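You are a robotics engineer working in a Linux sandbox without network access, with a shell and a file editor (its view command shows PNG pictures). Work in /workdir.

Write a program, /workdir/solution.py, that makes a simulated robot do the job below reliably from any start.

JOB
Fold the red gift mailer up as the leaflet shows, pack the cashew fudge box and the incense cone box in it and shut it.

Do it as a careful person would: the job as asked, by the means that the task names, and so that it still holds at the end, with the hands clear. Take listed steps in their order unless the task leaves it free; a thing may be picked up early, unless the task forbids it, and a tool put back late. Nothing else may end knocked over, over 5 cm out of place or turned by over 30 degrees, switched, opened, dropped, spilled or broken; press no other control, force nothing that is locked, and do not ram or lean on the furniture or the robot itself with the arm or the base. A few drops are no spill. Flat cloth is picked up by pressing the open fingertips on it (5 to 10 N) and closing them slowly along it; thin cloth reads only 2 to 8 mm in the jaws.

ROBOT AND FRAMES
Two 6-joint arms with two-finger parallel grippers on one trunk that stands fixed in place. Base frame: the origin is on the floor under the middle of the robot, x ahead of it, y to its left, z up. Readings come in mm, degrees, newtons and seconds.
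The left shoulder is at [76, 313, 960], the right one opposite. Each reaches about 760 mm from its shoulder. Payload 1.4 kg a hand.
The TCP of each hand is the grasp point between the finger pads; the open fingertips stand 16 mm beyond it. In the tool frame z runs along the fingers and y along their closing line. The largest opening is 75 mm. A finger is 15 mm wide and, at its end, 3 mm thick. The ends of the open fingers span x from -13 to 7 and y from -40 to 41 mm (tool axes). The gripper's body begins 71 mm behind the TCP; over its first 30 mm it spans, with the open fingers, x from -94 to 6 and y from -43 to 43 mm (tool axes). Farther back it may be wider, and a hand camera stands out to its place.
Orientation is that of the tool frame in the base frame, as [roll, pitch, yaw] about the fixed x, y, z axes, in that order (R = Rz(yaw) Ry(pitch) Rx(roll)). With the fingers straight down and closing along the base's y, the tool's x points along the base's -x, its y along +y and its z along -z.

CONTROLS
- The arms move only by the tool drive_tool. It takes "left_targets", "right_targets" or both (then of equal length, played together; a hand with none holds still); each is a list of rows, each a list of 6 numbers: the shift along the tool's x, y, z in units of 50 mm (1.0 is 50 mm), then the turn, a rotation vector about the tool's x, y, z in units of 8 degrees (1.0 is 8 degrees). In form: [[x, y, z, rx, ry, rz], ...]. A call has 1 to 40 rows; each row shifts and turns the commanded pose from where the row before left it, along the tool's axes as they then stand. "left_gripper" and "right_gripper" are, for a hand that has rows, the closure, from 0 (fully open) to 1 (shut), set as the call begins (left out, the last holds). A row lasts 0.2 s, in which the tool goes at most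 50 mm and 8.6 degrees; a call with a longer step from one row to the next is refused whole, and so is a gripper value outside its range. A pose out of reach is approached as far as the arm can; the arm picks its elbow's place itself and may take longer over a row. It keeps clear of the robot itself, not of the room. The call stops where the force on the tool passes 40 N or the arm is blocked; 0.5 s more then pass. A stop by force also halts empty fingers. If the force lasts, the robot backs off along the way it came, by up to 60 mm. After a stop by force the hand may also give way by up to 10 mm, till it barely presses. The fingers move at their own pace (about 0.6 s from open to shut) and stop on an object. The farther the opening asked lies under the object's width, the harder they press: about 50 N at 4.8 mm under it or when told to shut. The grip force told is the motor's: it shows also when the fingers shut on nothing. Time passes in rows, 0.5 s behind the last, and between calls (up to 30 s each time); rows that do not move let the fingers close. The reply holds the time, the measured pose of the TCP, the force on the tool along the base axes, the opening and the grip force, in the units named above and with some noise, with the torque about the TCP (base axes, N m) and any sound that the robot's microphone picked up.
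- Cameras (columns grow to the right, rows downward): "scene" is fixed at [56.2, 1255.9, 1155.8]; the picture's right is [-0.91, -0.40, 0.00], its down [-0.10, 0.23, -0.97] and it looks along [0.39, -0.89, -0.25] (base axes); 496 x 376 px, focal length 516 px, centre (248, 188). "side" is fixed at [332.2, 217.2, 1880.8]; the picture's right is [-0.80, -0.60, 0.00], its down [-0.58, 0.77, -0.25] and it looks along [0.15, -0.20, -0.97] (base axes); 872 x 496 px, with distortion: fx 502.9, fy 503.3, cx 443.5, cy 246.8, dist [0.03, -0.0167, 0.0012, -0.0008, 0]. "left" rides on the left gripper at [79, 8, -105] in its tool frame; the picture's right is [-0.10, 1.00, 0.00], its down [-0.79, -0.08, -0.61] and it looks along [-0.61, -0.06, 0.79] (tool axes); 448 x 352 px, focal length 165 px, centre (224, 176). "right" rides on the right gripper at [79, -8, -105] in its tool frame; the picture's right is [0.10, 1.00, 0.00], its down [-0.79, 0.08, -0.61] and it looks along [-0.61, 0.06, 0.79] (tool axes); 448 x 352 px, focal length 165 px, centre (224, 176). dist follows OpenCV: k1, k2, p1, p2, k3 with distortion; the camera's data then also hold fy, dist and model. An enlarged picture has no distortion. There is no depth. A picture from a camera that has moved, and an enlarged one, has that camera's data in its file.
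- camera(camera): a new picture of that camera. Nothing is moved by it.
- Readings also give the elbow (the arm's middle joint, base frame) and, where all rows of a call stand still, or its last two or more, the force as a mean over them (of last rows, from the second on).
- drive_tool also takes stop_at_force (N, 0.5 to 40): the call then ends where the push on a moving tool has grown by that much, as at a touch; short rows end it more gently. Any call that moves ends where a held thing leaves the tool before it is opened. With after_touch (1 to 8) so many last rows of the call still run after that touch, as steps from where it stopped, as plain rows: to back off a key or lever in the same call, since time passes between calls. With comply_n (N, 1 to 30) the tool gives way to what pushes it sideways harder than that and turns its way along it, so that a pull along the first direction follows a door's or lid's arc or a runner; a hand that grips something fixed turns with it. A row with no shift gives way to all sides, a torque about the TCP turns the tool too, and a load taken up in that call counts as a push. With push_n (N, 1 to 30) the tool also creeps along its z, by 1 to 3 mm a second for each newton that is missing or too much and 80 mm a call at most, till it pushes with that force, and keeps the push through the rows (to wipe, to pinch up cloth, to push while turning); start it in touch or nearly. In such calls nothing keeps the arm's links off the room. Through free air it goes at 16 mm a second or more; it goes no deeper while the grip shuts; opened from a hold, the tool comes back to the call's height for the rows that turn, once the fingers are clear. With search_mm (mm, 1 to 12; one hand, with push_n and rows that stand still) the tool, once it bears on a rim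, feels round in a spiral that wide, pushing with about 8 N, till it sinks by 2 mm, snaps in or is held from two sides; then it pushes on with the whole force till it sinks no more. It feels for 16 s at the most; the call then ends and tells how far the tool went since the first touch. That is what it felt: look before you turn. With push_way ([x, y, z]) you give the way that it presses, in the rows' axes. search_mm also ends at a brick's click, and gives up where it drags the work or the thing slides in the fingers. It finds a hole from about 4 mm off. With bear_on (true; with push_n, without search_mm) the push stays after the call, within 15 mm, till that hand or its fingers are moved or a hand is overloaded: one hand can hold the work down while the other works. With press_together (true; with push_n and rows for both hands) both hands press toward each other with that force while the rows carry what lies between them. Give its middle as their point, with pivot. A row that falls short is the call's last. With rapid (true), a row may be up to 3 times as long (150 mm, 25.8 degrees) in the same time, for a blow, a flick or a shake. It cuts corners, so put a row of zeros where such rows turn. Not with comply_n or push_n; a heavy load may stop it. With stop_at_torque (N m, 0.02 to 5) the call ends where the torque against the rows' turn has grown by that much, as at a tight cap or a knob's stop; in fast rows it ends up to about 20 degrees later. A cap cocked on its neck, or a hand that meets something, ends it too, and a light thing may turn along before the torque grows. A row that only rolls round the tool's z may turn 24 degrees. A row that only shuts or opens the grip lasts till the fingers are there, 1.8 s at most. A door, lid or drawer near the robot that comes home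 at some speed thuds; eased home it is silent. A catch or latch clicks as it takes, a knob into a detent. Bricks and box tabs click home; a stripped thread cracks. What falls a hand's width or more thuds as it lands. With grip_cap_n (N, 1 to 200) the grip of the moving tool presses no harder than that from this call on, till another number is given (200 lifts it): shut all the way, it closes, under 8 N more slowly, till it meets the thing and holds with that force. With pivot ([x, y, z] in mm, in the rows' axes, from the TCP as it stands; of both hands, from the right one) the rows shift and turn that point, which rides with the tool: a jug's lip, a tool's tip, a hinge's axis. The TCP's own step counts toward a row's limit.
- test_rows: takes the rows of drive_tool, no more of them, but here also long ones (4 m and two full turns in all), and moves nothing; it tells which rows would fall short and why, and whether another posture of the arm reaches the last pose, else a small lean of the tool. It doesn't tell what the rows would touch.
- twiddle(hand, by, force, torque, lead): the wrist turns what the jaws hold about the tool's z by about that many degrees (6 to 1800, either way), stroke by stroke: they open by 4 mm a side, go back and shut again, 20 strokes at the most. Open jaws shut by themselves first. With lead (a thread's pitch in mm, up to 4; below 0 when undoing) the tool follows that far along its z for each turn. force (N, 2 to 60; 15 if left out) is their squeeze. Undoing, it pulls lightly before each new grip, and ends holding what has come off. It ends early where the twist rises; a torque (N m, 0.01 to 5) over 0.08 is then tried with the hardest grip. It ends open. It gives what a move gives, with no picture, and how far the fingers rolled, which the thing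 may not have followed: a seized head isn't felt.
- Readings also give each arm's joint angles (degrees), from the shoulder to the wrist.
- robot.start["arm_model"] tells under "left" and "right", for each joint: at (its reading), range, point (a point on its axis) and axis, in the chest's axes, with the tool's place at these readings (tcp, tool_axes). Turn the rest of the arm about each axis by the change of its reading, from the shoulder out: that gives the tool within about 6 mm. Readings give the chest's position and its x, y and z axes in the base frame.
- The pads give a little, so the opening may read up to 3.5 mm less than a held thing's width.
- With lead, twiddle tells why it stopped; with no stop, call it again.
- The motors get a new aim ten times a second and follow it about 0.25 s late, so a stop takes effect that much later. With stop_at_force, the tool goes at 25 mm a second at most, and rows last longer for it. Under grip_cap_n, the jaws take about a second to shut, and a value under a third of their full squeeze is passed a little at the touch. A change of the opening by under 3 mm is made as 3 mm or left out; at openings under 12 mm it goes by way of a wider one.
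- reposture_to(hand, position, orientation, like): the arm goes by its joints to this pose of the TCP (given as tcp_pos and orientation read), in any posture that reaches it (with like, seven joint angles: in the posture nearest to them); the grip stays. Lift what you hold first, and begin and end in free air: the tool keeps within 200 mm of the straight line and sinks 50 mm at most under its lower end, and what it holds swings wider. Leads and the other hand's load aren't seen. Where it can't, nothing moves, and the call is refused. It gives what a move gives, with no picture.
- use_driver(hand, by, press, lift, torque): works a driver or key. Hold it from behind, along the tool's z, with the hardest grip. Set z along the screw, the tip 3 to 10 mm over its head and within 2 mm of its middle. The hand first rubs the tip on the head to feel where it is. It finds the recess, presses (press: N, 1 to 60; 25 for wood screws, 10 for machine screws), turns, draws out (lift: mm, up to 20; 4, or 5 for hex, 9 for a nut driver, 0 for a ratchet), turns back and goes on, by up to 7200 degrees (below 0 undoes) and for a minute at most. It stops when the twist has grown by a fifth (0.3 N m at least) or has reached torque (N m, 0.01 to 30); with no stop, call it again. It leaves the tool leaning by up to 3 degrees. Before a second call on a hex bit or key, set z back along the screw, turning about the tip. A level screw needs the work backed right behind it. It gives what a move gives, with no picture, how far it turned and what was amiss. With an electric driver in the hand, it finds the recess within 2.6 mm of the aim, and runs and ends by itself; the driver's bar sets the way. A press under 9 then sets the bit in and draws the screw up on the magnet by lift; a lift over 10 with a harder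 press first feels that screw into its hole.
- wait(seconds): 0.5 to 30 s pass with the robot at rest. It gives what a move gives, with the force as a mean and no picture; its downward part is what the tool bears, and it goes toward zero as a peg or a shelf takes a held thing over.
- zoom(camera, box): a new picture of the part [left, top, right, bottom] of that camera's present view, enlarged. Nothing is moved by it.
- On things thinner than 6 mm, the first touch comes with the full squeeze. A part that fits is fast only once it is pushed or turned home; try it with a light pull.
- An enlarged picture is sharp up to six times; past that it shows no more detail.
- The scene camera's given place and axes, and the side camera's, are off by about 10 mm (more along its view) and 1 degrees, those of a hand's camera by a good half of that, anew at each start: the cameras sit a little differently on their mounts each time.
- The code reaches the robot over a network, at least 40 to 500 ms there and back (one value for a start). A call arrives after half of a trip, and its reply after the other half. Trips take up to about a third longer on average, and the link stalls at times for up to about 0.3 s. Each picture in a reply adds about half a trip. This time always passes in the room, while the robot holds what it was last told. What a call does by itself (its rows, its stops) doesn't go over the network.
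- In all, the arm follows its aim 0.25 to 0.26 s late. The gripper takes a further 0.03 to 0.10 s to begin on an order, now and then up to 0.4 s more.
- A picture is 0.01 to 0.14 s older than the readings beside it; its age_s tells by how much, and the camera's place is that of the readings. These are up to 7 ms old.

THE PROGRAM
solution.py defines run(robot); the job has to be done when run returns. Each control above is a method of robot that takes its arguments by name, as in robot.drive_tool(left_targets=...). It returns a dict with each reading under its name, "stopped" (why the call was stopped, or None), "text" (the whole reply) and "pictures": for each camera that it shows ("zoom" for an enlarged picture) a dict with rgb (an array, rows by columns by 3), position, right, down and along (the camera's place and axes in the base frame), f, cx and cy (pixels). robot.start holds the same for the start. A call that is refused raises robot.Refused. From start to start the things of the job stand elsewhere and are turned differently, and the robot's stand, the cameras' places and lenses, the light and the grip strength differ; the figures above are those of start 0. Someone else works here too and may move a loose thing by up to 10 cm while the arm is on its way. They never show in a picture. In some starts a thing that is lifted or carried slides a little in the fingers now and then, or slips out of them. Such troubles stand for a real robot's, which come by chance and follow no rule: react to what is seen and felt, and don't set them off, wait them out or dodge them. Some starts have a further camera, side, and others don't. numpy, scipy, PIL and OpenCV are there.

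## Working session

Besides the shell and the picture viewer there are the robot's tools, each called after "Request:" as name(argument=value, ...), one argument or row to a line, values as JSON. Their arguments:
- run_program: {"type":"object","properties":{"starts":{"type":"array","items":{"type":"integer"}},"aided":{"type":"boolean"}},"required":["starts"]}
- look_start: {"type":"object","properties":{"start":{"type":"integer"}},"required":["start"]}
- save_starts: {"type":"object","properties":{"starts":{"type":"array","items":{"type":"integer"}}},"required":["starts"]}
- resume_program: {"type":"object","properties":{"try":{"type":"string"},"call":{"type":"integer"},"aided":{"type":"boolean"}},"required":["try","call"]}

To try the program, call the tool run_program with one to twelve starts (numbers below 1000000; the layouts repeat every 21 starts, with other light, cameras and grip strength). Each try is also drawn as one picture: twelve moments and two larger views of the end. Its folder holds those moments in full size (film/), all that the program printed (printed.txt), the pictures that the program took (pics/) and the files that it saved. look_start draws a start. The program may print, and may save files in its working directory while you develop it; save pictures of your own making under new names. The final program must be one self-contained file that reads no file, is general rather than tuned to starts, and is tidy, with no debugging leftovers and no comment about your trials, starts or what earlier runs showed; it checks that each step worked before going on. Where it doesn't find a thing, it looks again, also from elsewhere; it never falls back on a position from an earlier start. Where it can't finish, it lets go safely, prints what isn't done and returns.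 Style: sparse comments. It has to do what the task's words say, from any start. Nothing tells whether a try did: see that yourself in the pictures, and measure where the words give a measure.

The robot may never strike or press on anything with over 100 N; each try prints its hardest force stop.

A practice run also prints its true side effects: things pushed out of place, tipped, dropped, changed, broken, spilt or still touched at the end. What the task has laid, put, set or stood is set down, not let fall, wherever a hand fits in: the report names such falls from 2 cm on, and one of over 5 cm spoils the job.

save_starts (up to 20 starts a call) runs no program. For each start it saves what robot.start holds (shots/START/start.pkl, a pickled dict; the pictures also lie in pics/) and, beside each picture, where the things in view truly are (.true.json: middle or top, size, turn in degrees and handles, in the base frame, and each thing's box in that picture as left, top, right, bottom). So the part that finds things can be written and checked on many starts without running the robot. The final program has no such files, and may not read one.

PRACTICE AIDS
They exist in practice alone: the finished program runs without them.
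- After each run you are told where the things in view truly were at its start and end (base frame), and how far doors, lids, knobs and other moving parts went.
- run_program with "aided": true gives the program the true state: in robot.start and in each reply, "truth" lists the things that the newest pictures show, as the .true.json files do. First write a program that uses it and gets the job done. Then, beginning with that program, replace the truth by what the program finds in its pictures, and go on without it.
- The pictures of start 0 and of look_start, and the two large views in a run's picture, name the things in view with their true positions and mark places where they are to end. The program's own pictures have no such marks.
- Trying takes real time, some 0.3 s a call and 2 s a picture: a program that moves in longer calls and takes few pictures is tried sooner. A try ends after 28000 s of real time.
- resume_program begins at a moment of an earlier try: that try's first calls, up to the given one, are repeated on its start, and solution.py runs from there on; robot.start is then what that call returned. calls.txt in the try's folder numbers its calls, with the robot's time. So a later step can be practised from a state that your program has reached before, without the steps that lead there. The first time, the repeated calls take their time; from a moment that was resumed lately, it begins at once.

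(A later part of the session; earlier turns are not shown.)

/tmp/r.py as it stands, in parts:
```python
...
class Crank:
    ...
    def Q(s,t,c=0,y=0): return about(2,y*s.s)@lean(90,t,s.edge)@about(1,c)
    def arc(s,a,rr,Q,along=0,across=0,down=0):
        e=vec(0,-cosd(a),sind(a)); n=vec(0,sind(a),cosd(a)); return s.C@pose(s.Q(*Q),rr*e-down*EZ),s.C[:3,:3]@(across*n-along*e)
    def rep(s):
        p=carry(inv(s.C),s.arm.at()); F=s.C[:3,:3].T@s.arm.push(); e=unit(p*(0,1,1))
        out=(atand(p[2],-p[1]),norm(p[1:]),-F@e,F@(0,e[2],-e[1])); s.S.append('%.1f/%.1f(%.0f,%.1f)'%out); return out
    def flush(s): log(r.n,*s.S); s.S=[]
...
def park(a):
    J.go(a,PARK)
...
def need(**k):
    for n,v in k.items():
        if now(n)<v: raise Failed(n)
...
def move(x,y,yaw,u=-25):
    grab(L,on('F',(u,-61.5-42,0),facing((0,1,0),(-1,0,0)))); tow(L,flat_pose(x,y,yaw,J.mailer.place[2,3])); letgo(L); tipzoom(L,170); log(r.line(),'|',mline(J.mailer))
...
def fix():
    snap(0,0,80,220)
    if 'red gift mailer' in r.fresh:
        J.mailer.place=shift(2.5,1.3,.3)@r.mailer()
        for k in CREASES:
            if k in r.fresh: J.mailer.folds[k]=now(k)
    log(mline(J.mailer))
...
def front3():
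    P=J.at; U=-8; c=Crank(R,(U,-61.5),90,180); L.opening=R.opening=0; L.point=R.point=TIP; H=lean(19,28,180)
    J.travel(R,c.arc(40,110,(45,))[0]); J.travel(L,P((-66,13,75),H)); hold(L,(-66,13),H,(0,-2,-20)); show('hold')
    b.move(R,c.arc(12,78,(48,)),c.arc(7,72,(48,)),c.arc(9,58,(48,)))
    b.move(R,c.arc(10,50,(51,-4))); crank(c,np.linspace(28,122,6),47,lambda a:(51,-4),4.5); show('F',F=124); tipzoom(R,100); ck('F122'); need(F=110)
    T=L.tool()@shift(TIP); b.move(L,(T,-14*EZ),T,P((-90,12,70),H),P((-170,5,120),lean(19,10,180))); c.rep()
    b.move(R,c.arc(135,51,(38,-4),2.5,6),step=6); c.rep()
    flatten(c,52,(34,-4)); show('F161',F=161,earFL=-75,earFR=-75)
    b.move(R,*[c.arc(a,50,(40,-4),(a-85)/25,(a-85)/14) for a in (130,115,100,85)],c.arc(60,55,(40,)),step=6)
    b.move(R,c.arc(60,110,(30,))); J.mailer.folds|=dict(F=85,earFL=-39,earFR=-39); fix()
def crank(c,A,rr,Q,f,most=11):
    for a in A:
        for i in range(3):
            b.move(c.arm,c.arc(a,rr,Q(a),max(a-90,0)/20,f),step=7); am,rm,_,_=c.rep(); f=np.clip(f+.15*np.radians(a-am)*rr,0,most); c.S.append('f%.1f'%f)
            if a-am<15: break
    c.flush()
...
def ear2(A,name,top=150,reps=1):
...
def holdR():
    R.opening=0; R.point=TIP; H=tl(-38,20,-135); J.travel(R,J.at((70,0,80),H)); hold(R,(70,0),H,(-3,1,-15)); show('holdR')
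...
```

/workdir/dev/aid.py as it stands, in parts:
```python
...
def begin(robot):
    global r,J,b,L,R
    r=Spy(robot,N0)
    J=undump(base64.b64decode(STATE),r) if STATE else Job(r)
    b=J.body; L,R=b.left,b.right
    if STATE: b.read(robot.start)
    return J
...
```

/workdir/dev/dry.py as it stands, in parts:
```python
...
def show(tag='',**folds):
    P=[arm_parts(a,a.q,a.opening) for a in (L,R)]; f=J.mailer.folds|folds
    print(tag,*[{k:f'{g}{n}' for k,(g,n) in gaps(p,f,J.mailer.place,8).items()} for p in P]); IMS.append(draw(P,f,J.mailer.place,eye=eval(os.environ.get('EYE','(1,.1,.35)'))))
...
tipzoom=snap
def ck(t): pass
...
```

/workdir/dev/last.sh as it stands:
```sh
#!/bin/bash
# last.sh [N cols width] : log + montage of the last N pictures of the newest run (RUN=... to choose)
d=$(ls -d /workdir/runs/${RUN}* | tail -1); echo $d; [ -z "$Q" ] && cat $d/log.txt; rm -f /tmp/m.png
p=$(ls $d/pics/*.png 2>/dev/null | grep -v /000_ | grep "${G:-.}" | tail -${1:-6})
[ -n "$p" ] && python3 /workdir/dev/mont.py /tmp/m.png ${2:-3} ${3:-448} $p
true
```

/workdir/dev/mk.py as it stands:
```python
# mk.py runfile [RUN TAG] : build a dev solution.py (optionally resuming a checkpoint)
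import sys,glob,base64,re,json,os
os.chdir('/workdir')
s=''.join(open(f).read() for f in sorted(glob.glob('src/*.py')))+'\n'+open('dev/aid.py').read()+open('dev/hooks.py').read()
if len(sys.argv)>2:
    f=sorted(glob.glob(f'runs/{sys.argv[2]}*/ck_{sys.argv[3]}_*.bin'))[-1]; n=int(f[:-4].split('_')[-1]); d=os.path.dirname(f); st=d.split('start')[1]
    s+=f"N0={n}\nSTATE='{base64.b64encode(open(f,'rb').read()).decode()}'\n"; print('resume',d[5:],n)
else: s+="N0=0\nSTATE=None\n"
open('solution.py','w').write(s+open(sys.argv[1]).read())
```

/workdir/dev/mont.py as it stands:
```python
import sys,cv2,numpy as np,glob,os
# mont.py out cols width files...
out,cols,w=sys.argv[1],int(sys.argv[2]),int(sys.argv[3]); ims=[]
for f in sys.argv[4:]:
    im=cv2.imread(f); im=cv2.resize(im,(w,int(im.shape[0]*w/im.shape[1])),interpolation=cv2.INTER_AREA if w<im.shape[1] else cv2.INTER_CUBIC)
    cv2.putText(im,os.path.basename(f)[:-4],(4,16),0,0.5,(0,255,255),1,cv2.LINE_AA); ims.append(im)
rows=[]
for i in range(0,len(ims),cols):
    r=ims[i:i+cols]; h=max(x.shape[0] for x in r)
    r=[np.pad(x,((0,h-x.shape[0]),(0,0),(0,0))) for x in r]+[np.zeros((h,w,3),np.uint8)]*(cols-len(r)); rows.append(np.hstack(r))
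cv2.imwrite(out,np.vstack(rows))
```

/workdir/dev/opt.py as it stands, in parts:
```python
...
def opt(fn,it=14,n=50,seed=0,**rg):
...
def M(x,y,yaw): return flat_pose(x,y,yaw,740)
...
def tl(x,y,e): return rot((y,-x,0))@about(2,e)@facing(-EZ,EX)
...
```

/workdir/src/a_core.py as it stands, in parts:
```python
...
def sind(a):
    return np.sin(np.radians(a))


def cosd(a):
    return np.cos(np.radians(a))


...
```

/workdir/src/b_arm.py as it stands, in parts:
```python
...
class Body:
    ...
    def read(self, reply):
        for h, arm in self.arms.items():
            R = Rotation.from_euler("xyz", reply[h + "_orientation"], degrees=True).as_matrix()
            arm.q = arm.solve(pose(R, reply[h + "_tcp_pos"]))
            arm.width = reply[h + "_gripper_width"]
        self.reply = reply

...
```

Request:
resume_program(
  try="054_start28",
  call=111,
  aided=true,
)

```text
start 28: the program crashed; ended at 307 s after 14 calls; force stops 0; side effects: gift box is still touched; gift box front is still touched; picture: runs/055_start28/film.png
truly, at the start (base frame, mm): red gift mailer middle [498.0, 224.0, 741.0], turned -60.0 degrees; cashew fudge box middle [391.0, -28.0, 753.0], turned 169.0 degrees; red gift mailer inside top [502.0, 226.0, 743.0], turned -60.0 degrees; incense cone box middle [376.0, -120.0, 752.0], turned 174.0 degrees; red gift mailer left front ear middle [355.0, 288.0, 741.0], turned to -0.0 degrees (shut 90.0, open 0.0); red gift mailer front wall middle [418.0, 177.0, 741.0], turned to 0.0 degrees (shut 90.0, open 0.0); red gift mailer left outer wall middle [431.0, 341.0, 741.0], turned to 0.0 degrees (shut 90.0, open 0.0); red gift mailer left wall top middle [413.0, 371.0, 741.0], turned to 0.0 degrees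 (shut 90.0, open 0.0); red gift mailer left inner wall middle [396.0, 400.0, 741.0], turned to 0.0 degrees (shut 90.0, open 0.0); red gift mailer left back ear middle [514.0, 380.0, 741.0], turned to 0.0 degrees (shut 90.0, open 0.0); red gift mailer right front ear middle [483.0, 67.0, 741.0], turned to -0.0 degrees (shut 90.0, open 0.0); red gift mailer back wall middle [579.0, 270.0, 741.0], turned to -0.0 degrees (shut 90.0, open 0.0); red gift mailer right outer wall middle [566.0, 107.0, 741.0], turned to 0.0 degrees (shut 90.0, open 0.0); red gift mailer right wall top middle [583.0, 77.0, 741.0], turned to 0.0 degrees (shut 90.0, open 0.0); gold gift tray middle [384.0, -72.0, 746.0], turned 171.0 degrees; red gift mailer left lid wing middle [601.0, 416.0, 741.0], turned to 0.0 degrees (shut 90.0, open 0.0)
truly, at the end (base frame, mm): red gift mailer middle [433.0, 189.0, 741.0], turned -1.0 degrees; cashew fudge box middle [391.0, -28.0, 753.0], turned 169.0 degrees; red gift mailer inside top [433.0, 193.0, 743.0], turned -1.0 degrees; incense cone box middle [376.0, -120.0, 752.0], turned 174.0 degrees; red gift mailer front wall middle [431.0, 114.0, 770.0], turned to 63.6 degrees (shut 90.0, open 0.0); red gift mailer left outer wall middle [298.0, 192.0, 742.0], turned to 0.0 degrees (shut 90.0, open 0.0); red gift mailer left back ear middle [312.0, 268.0, 772.0], turned to -35.0 degrees (shut 90.0, open 0.0); red gift mailer left wall top middle [263.0, 193.0, 742.0], turned to 0.2 degrees (shut 90.0, open 0.0); red gift mailer back wall middle [434.0, 249.0, 773.0], turned to 92.7 degrees (shut 90.0, open 0.0); red gift mailer left front ear middle [304.0, 117.0, 769.0], turned to 0.0 degrees (shut 90.0, open 0.0); red gift mailer left lid wing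 middle [318.0, 247.0, 865.0], turned to 0.0 degrees (shut 90.0, open 0.0); red gift mailer left inner wall middle [228.0, 194.0, 742.0], turned to -0.0 degrees (shut 90.0, open 0.0); red gift mailer lid middle [434.0, 244.0, 864.0], turned to 0.7 degrees (shut 90.0, open 0.0); red gift mailer right front ear middle [558.0, 112.0, 769.0], turned to 0.0 degrees (shut 90.0, open 0.0); red gift mailer right outer wall middle [568.0, 187.0, 742.0], turned to 0.0 degrees (shut 90.0, open 0.0); gold gift tray middle [384.0, -72.0, 746.0], turned 171.0 degrees
truly, parts that move: red gift mailer left front ear turns from 90 (shut) to 0 (open) degrees: -0 at the start, -0 to -0 on the way, 0 at the end; red gift mailer front wall turns from 90 (shut) to 0 (open) degrees: 0 at the start, 0 to 98.9 on the way, 63.6 at the end; red gift mailer left outer wall turns from 90 (shut) to 0 (open) degrees: 0 at the start, 0 to 0.7 on the way, 0 at the end; red gift mailer left wall top turns from 90 (shut) to 0 (open) degrees: 0 at the start, 0 to 0.2 on the way, 0.2 at the end; red gift mailer left inner wall turns from 90 (shut) to 0 (open) degrees: 0 at the start, 0 to 0 on the way, -0 at the end; red gift mailer left back ear turns from 90 (shut) to 0 (open) degrees: 0 at the start, -60.8 to 0 on the way, -35 at the end; red gift mailer right front ear turns from 90 (shut) to 0 (open) degrees: -0 at the start, -0 to -0 on the way, 0 at the end; red gift mailer back wall turns from 90 (shut) to 0 (open) degrees: -0 at the start, -0 to 156.2 on the way, 92.7 at the end
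Traceback (most recent call last):
  File "solution.py", line 1237, in run
    front3(); ck('F'); need(F=75); park(R); move(380,290,-84,-35); fix(); ck('P2')
    ~~~~~~^^
  File "solution.py", line 1206, in front3
    b.move(R,c.arc(10,50,(51,-4))); crank(c,np.linspace(28,122,6),47,lambda a:(51,-4),4.5); show('F',F=124); tipzoom(R,100); ck('F122'); need(F=110)
                                                                                                                                         ~~~~^^^^^^^
  File "solution.py", line 1113, in need
    if now(n)<v: raise Failed(n)
                 ^^^^^^^^^^^^^^^
<run_path>.Failed: F
```

```bash
cd /workdir && G=zoom dev/last.sh 12 4 300
```

```text
/workdir/runs/055_start28
124 31.9/48.5(1,4.0) f4.0 44.1/47.9(3,3.6) f4.3 57.7/46.7(3,5.1) f5.3 84.4/46.5(-1,4.1) f5.3 102.0/43.5(0,4.9) f5.5 92.3/5.6(2,6.5) f9.1 150.1/2.1(-5,4.4) f5.7
125 tip F=63.6 B=92.7 lid=0.7 earBL=-35.0
== ck F122 125 33s
```

```bash
cd /workdir && sed -i "s/H=lean(19,28,180)/H=lean(25,12,180)/; s/show('hold')/show('hold',F=100); show('hold',F=112)/" dev/y1.py /tmp/r.py; python3 dev/mk.py /tmp/r.py 054 B; python3 dev/dry.py | cut -c1-150 | head -6
```

```text
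resume 054_start28 111
hold {'table': '2f0', 'base': '0f0', 'lid': '6plate', 'wingL': '7plate', 'tuck': '7j4'} {}
hold {'table': '2f0', 'base': '0f0', 'lid': '6plate', 'wingL': '7plate', 'tuck': '7j4'} {}
F {'table': '2f0', 'base': '0f0', 'lid': '6plate', 'wingL': '7plate', 'tuck': '7j4'} {'F': '0f0'}
F161 {'tuck': '3plate'} {}
holdR {} {'table': '1f0', 'base': '-1f0', 'outerR': '6f0'}
earFL {'earFL': '7f0'} {'table': '1f0', 'base': '-1f0', 'outerR': '6f0'}
```

View /tmp/m.png

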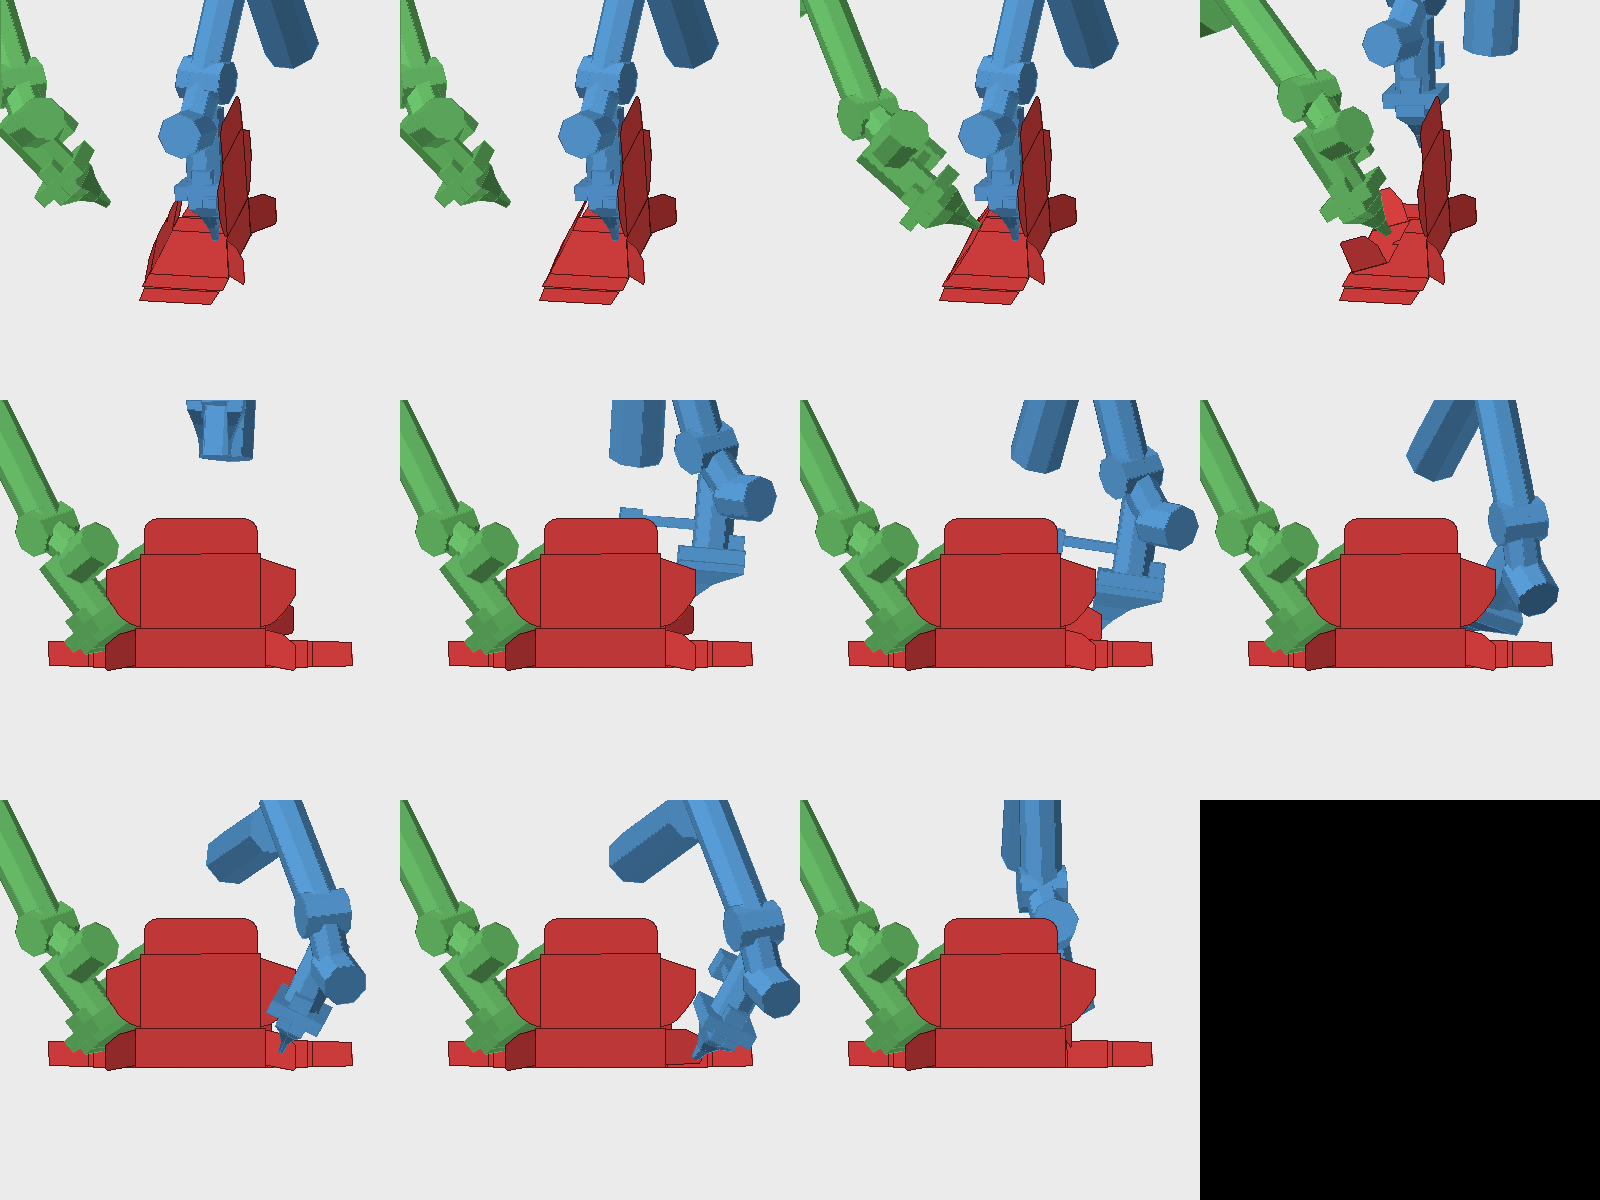

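```bash
cd /workdir; sed -i "s/(-66,13/(-62,7/g; s/P((-90,12,70),H),P((-170,5,120),lean(19,10,180))/P((-75,5,80),H),P((-140,0,130),lean(19,5,180))/" dev/y1.py /tmp/r.py; python3 dev/mk.py /tmp/r.py 054 B; python3 dev/dry.py | cut -c1-150 | head -5
```

```text
resume 054_start28 111
hold {'table': '2f0', 'base': '-1f0'} {}
hold {'table': '2f0', 'base': '-1f0'} {}
crank:1215<front3:1206<run:1237 room 53 r5 | arms 18 plate f2 | table 44 f2
F {'table': '2f0', 'base': '-1f0', 'F': '5f3'} {'F': '0f0'}
front3:1207<run:1237 room 35 l4 | arms 18 plate f2 | table 44 f2
```

Request:
resume_program(
  try="054_start28",
  call=111,
  aided=true,
)

```text
start 28: the program crashed; ended at 315 s after 16 calls; force stops 0; side effects: none; picture: runs/056_start28/film.png
truly, at the start (base frame, mm): red gift mailer middle [498.0, 224.0, 741.0], turned -60.0 degrees; cashew fudge box middle [391.0, -28.0, 753.0], turned 169.0 degrees; red gift mailer inside top [502.0, 226.0, 743.0], turned -60.0 degrees; incense cone box middle [376.0, -120.0, 752.0], turned 174.0 degrees; red gift mailer left front ear middle [355.0, 288.0, 741.0], turned to -0.0 degrees (shut 90.0, open 0.0); red gift mailer front wall middle [418.0, 177.0, 741.0], turned to 0.0 degrees (shut 90.0, open 0.0); red gift mailer left outer wall middle [431.0, 341.0, 741.0], turned to 0.0 degrees (shut 90.0, open 0.0); red gift mailer left wall top middle [413.0, 371.0, 741.0], turned to 0.0 degrees (shut 90.0, open 0.0); red gift mailer left inner wall middle [396.0, 400.0, 741.0], turned to 0.0 degrees (shut 90.0, open 0.0); red gift mailer left back ear middle [514.0, 380.0, 741.0], turned to 0.0 degrees (shut 90.0, open 0.0); red gift mailer right front ear middle [483.0, 67.0, 741.0], turned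 to -0.0 degrees (shut 90.0, open 0.0); red gift mailer back wall middle [579.0, 270.0, 741.0], turned to -0.0 degrees (shut 90.0, open 0.0); red gift mailer right outer wall middle [566.0, 107.0, 741.0], turned to 0.0 degrees (shut 90.0, open 0.0); red gift mailer right wall top middle [583.0, 77.0, 741.0], turned to 0.0 degrees (shut 90.0, open 0.0); gold gift tray middle [384.0, -72.0, 746.0], turned 171.0 degrees; red gift mailer left lid wing middle [601.0, 416.0, 741.0], turned to 0.0 degrees (shut 90.0, open 0.0)
truly, at the end (base frame, mm): red gift mailer middle [434.0, 229.0, 741.0], turned -6.0 degrees; cashew fudge box middle [391.0, -28.0, 753.0], turned 169.0 degrees; red gift mailer inside top [434.0, 233.0, 743.0], turned -6.0 degrees; incense cone box middle [376.0, -120.0, 752.0], turned 174.0 degrees; red gift mailer front wall middle [426.0, 156.0, 770.0], turned to 67.0 degrees (shut 90.0, open 0.0); red gift mailer left front ear middle [299.0, 170.0, 769.0], turned to 0.0 degrees (shut 90.0, open 0.0); red gift mailer left lid wing middle [326.0, 303.0, 865.0], turned to 0.0 degrees (shut 90.0, open 0.0); red gift mailer right front ear middle [553.0, 142.0, 769.0], turned to 0.0 degrees (shut 90.0, open 0.0); red gift mailer left outer wall middle [300.0, 243.0, 742.0], turned to 0.0 degrees (shut 90.0, open 0.0); red gift mailer back wall middle [440.0, 290.0, 773.0], turned to 89.6 degrees (shut 90.0, open 0.0); red gift mailer left wall top middle [265.0, 247.0, 742.0], turned to 0.2 degrees (shut 90.0, open 0.0); red gift mailer left inner wall middle [231.0, 251.0, 742.0], turned to -0.0 degrees (shut 90.0, open 0.0); red gift mailer left back ear middle [320.0, 319.0, 772.0], turned to -34.9 degrees (shut 90.0, open 0.0); red gift mailer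 right outer wall middle [568.0, 214.0, 742.0], turned to 0.0 degrees (shut 90.0, open 0.0); red gift mailer lid middle [440.0, 290.0, 864.0], turned to 0.6 degrees (shut 90.0, open 0.0); red gift mailer tuck flap middle [440.0, 289.0, 952.0], turned to 1.4 degrees (shut 90.0, open 0.0)
truly, parts that move: red gift mailer left front ear turns from 90 (shut) to 0 (open) degrees: -0 at the start, -0 to -0 on the way, 0 at the end; red gift mailer front wall turns from 90 (shut) to 0 (open) degrees: 0 at the start, 0 to 123.6 on the way, 67 at the end; red gift mailer left outer wall turns from 90 (shut) to 0 (open) degrees: 0 at the start, 0 to 0 on the way, 0 at the end; red gift mailer left wall top turns from 90 (shut) to 0 (open) degrees: 0 at the start, 0 to 0.2 on the way, 0.2 at the end; red gift mailer left inner wall turns from 90 (shut) to 0 (open) degrees: 0 at the start, 0 to 0 on the way, -0 at the end; red gift mailer left back ear turns from 90 (shut) to 0 (open) degrees: 0 at the start, -35 to 0 on the way, -34.9 at the end; red gift mailer right front ear turns from 90 (shut) to 0 (open) degrees: -0 at the start, -0 to -0 on the way, 0 at the end; red gift mailer back wall turns from 90 (shut) to 0 (open) degrees: -0 at the start, -0 to 93 on the way, 89.6 at the end
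Traceback (most recent call last):
  File "solution.py", line 1237, in run
    front3(); ck('F'); need(F=75); park(R); move(380,290,-84,-35); fix(); ck('P2')
    ~~~~~~^^
  File "solution.py", line 1209, in front3
    flatten(c,52,(34,-4)); show('F161',F=161,earFL=-75,earFR=-75)
    ~~~~~~~^^^^^^^^^^^^^^
  File "solution.py", line 1186, in flatten
    if not rr-20<r1<rr+15: c.flush(); raise Failed('slip')
                                      ^^^^^^^^^^^^^^^^^^^^
<run_path>.Failed: slip
```

```bash
cd /workdir && G=zoom dev/last.sh 12 4 300
```

```text
/workdir/runs/056_start28
123 32.4/48.8(0,3.9) f4.0 44.4/48.7(3,3.5) f4.3 55.7/46.2(3,5.1) f5.5 85.0/45.5(-1,4.4) f5.4 104.2/46.7(0,4.8) f5.3 122.1/37.2(1,5.2) f5.3
124 tip F=123.6 B=92.8 lid=0.7 earBL=-35.0
== ck F122 124 28s
127 136.8/31.8(0,0.1) 160.4/34.1(2,-0.2) -174.5/23.7(-6,11.0)
```

```bash
cd /workdir; cat > /tmp/o.py <<'EOF'
exec(open('/workdir/dev/opt.py').read())
import sys
def f(x,yaw,U,t,t2,c,e,hu,hv,hx,hy,he):
    H=(L,(hu,hv,4),tl(hx,hy,he),0,(0,0,-20)); S=[]
    for a,tt,F in ((20,50,(0,0,0)),(105,t2,(0,4,0)),(122,t2,(0,4,-4)),(141,t2,(0,5,-10)),(158,t,(0,11,-25))):
        ea=-65*(a>150); S.append((dict(B=95,F=a,earFL=ea,earFR=ea,earBL=-39,earBR=-39),[H]*(a<150 or sys.argv[1]=='1')+[(R,(U,-61.5-48*cosd(a-4),1.5+48*sind(a-4)),tl(c,tt,e),0,F)]))
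    return M(x,185,yaw),S
opt(f,x=(400,440),yaw=(-15,10),U=(-20,70),t=(24,45),t2=(35,52),c=(-10,25),e=(170,215),hu=(-85,-30),hv=(5,25),hx=(-15,20),hy=(-10,12),he=(160,200),it=45,seed=1)
EOF
export OMP_NUM_THREADS=1; (python3 /tmp/o.py 0 | sed 's/^/out /' & python3 /tmp/o.py 1; wait)
```

```text
out x=416 yaw=-14 U=54 t=33 t2=52 c=9 e=195 hu=-84 hv=15 hx=15 hy=10 he=167 | 3lcard10:0 2lcard13:1 1lcard14:1 0lcard14:1 0rcard6:6 0rtray:8
x=413 yaw=-9 U=61 t=44 t2=41 c=8 e=202 hu=-85 hv=9 hx=11 hy=7 he=171 | 3lcard10:-1 2lcard13:1 0lcard14:2 1lcard14:2 4lcard14:2 4rcard10:6
```

```bash
cd /workdir && python3 - <<'EOF'
s=open('dev/y1.py').read()
s=s.replace("crank(c,np.linspace(28,122,6),47,lambda a:(51,-4),4.5); show('F',F=124); tipzoom(R,100); ck('F122'); need(F=110)",
"crank(c,np.linspace(28,136,7),48,lambda a:(52,-4),4.5); b.move(R,(c.arc(141,50,(50,-4))[0],c.C[:3,:3]@(0,4,-11))); c.rep(); c.flush(); show('F',F=141); tipzoom(R,100); ck('F140'); need(F=130)")
s=s.replace("    b.move(R,c.arc(135,51,(38,-4),2.5,6),step=6); c.rep()\n","").replace("(-62,7","(-62,12").replace("U=-8; c=Crank(R","U=-25; c=Crank(R")
s=s.replace("c.arc(a,rr,Q(a),max(a-90,0)/20,f)","c.arc(a,rr,Q(a),0,f)")
open('dev/y1.py','w').write(s)
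EOF
cat dev/y1.py > /tmp/r.py; cat >> /tmp/r.py <<'EOF'
def run(robot):
    begin(robot); P=J.at
    front3(); ck('F'); need(F=75); park(R); move(380,290,-84,-35); fix(); ck('P2')
    park(L); holdR(); ear2(L,'earFL'); ear2(L,'earBL'); ck('earsL')
EOF
python3 dev/mk.py /tmp/r.py 054 B; python3 dev/dry.py | cut -c1-150 | head -9
```

```text
resume 054_start28 111
go:931<travel:924<front3:1204<run:1236 room 2 l5 | arms 84 cam BEAM | table 93 f2
hold {'table': '2f0', 'base': '-1f0', 'lid': '7plate', 'tuck': '7j4'} {}
hold {'table': '2f0', 'base': '-1f0', 'lid': '7plate', 'tuck': '7j4'} {}
crank:1214<front3:1206<run:1236 room 54 r5 | arms 15 plate f2 | table 44 f2
front3:1206<run:1236 room 54 r6 | arms 11 plate f2 | table 44 f2
F {'table': '2f0', 'base': '-1f0', 'F': '6f2', 'lid': '7plate', 'tuck': '7j4'} {'F': '-2f0'}
front3:1207<run:1236 room 35 l4 | arms 10 plate plate | table 44 f2
F161 {'tuck': '4plate'} {}
holdR {} {'table': '1f0', 'base': '-1f0', 'outerR': '6f0'}
```

Request:
resume_program(
  try="054_start28",
  call=111,
  aided=true,
)

```text
start 28: the program ran to its end; ended at 388 s after 55 calls; force stops 0; side effects: gift box is still touched; picture: runs/057_start28/film.png
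truly, at the start (base frame, mm): red gift mailer middle [498.0, 224.0, 741.0], turned -60.0 degrees; cashew fudge box middle [391.0, -28.0, 753.0], turned 169.0 degrees; red gift mailer inside top [502.0, 226.0, 743.0], turned -60.0 degrees; incense cone box middle [376.0, -120.0, 752.0], turned 174.0 degrees; red gift mailer left front ear middle [355.0, 288.0, 741.0], turned to -0.0 degrees (shut 90.0, open 0.0); red gift mailer front wall middle [418.0, 177.0, 741.0], turned to 0.0 degrees (shut 90.0, open 0.0); red gift mailer left outer wall middle [431.0, 341.0, 741.0], turned to 0.0 degrees (shut 90.0, open 0.0); red gift mailer left wall top middle [413.0, 371.0, 741.0], turned to 0.0 degrees (shut 90.0, open 0.0); red gift mailer left inner wall middle [396.0, 400.0, 741.0], turned to 0.0 degrees (shut 90.0, open 0.0); red gift mailer left back ear middle [514.0, 380.0, 741.0], turned to 0.0 degrees (shut 90.0, open 0.0); red gift mailer right front ear middle [483.0, 67.0, 741.0], turned to -0.0 degrees (shut 90.0, open 0.0); red gift mailer back wall middle [579.0, 270.0, 741.0], turned to -0.0 degrees (shut 90.0, open 0.0); red gift mailer right outer wall middle [566.0, 107.0, 741.0], turned to 0.0 degrees (shut 90.0, open 0.0); red gift mailer right wall top middle [583.0, 77.0, 741.0], turned to 0.0 degrees (shut 90.0, open 0.0); gold gift tray middle [384.0, -72.0, 746.0], turned 171.0 degrees; red gift mailer left lid wing middle [601.0, 416.0, 741.0], turned to 0.0 degrees (shut 90.0, open 0.0)
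truly, at the end (base frame, mm): red gift mailer middle [384.0, 292.0, 741.0], turned -87.0 degrees; cashew fudge box middle [391.0, -28.0, 753.0], turned 169.0 degrees; red gift mailer inside top [388.0, 292.0, 743.0], turned -87.0 degrees; incense cone box middle [376.0, -120.0, 752.0], turned 174.0 degrees; red gift mailer right outer wall middle [391.0, 157.0, 742.0], turned to 0.0 degrees (shut 90.0, open 0.0); red gift mailer left lid wing middle [444.0, 411.0, 865.0], turned to 0.3 degrees (shut 90.0, open 0.0); red gift mailer right front ear middle [319.0, 161.0, 770.0], turned to -11.8 degrees (shut 90.0, open 0.0); red gift mailer left back ear middle [428.0, 420.0, 772.0], turned to 25.3 degrees (shut 90.0, open 0.0); red gift mailer right wall top middle [394.0, 122.0, 742.0], turned to 0.0 degrees (shut 90.0, open 0.0); red gift mailer left front ear middle [338.0, 390.0, 776.0], turned to 89.2 degrees (shut 90.0, open 0.0); red gift mailer right back ear middle [469.0, 174.0, 771.0], turned to -34.9 degrees (shut 90.0, open 0.0); red gift mailer front wall middle [317.0, 288.0, 772.0], turned to 79.8 degrees (shut 90.0, open 0.0); red gift mailer left outer wall middle [376.0, 427.0, 742.0], turned to 0.0 degrees (shut 90.0, open 0.0); red gift mailer left wall top middle [374.0, 462.0, 742.0], turned to 0.2 degrees (shut 90.0, open 0.0); red gift mailer back wall middle [447.0, 296.0, 773.0], turned to 86.9 degrees (shut 90.0, open 0.0); red gift mailer right inner wall middle [396.0, 88.0, 742.0], turned to -0.0 degrees (shut 90.0, open 0.0)
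truly, parts that move: red gift mailer left front ear turns from 90 (shut) to 0 (open) degrees: -0 at the start, -28.7 to 172 on the way, 89.2 at the end; red gift mailer front wall turns from 90 (shut) to 0 (open) degrees: 0 at the start, 0 to 149.3 on the way, 79.8 at the end; red gift mailer left outer wall turns from 90 (shut) to 0 (open) degrees: 0 at the start, 0 to 0.1 on the way, 0 at the end; red gift mailer left wall top turns from 90 (shut) to 0 (open) degrees: 0 at the start, 0 to 0.2 on the way, 0.2 at the end; red gift mailer left inner wall turns from 90 (shut) to 0 (open) degrees: 0 at the start, 0 to 0 on the way, -0 at the end; red gift mailer left back ear turns from 90 (shut) to 0 (open) degrees: 0 at the start, -35 to 33.1 on the way, 25.3 at the end; red gift mailer right front ear turns from 90 (shut) to 0 (open) degrees: -0 at the start, -28.7 to -0 on the way, -11.8 at the end; red gift mailer back wall turns from 90 (shut) to 0 (open) degrees: -0 at the start, -0 to 93 on the way, 86.9 at the end
```

```bash
cd /workdir && G=zoom dev/last.sh 12 4 300
```

```text
/workdir/runs/057_start28
123 31.7/48.7(1,3.9) f4.0 44.0/48.6(2,3.4) f4.3 51.9/46.1(3,5.1) f5.8 79.7/44.4(-2,4.3) f6.1 103.0/51.7(-1,3.6) f5.7 120.0/51.2(-0,4.1) f5.5 134.6/50.3(0,5.7) f5.6
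124 141.0/48.3(4,13.3)
125 tip F=141.2 B=92.8 lid=0.7 earFL=-12.1 earFR=-12.1 earBL=-35.0 earBR=-34.9
== ck F140 125 34s
129 144.4/47.7(3,10.9) 155.5/63.9(5,10.3) 158.5/65.2(2,16.4) 160.0/65.4(2,18.3)
130 tip F=149.3 B=92.1 lid=0.7 tuck=1.4 earFL=-28.7 earFR=-28.7 earBL=-34.9
134 snap F=87 B=91 lid=1 tuck=1 earFL=-12 earFR=-12 earBL=-35
[435.5 207.3 740.3] -11.0 F=87 B=91 earFL=-12 earBL=-35 earFR=-12 earBR=-35
== ck F 134 57s
138 grab 2.6
142 tip F=85.9 B=88.3 lid=0.6 tuck=1.4 earFL=-11.8 earFR=-11.8 earBL=-34.9
M[376, 286, 742] -84 t0 F=86 B=88 tuck=1 earFL=-12 earFR=-12 earBL=-35 earBR=-35? | [380.  290.  740.3] -84.0 F=87 B=91 earFL=-12 earBL=-35 earFR=-12 earBR=-35
143 snap F=86 B=88 lid=1 tuck=1 earFL=-12 earFR=-12 earBL=-35
[378.5 287.3 740.3] -84.0 F=86 B=88 earFL=-12 earBL=-35 earFR=-12 earBR=-35
== ck P2 143 88s
149 tip F=85.9 B=88.0 earFL=5.5 earFR=-11.8 earBR=-34.9
150 arc 103.2/45.2 x-3 (0.2,0.9)
151 tip F=83.8 B=87.7 earFL=129.0 earFR=-11.8 earBL=-34.9 earBR=-34.9
152 arc 156.0/46.6 x-1 (0.8,0.8)
153 tip F=80.9 B=87.7 earFL=172.0 earFR=-11.8 earBL=-34.9 earBR=-34.9
156 tip F=79.7 B=87.7 earFL=89.2 earFR=-11.8 earBR=-34.9
159 tip F=79.7 B=92.0 earFL=89.2 earFR=-11.8 earBL=33.1 earBR=-34.9
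160 arc 109.1/52.6 x4 (1.1,0.9)
161 tip F=79.7 B=90.1 earFL=115.3 earFR=-11.8 earBL=32.7 earBR=-34.9
162 arc 151.5/52.8 x4 (3.2,6.7)
163 tip F=79.8 B=90.1 lid=0.6 earFL=92.1 earFR=-11.8 earBL=32.7 earBR=-34.9
166 tip F=79.8 B=86.9 earFL=89.2 earFR=-11.8 earBL=25.3 earBR=-34.9
== ck earsL 166 157s
```

```bash
cd /workdir && ls && wc -l src/* dev/y1.py dev/*.py | tail -50
```

```text
dev
pics
runs
shots
solution.py
src
start0
   109 src/a_core.py
   246 src/b_arm.py
    80 src/c_shape.py
   119 src/c_space.py
   226 src/d_sight.py
   115 src/e_gauge.py
    36 src/f_job.py
   222 dev/y1.py
    60 dev/aid.py
    13 dev/aid0.py
    52 dev/base0.py
    47 dev/dry.py
    68 dev/geo.py
    17 dev/hooks.py
    30 dev/kin0.py
     3 dev/lib.py
     9 dev/mk.py
    67 dev/model0.py
    11 dev/mont.py
    54 dev/opt.py
    13 dev/x0.py
    15 dev/x1.py
   222 dev/y1.py
  1834 total
```

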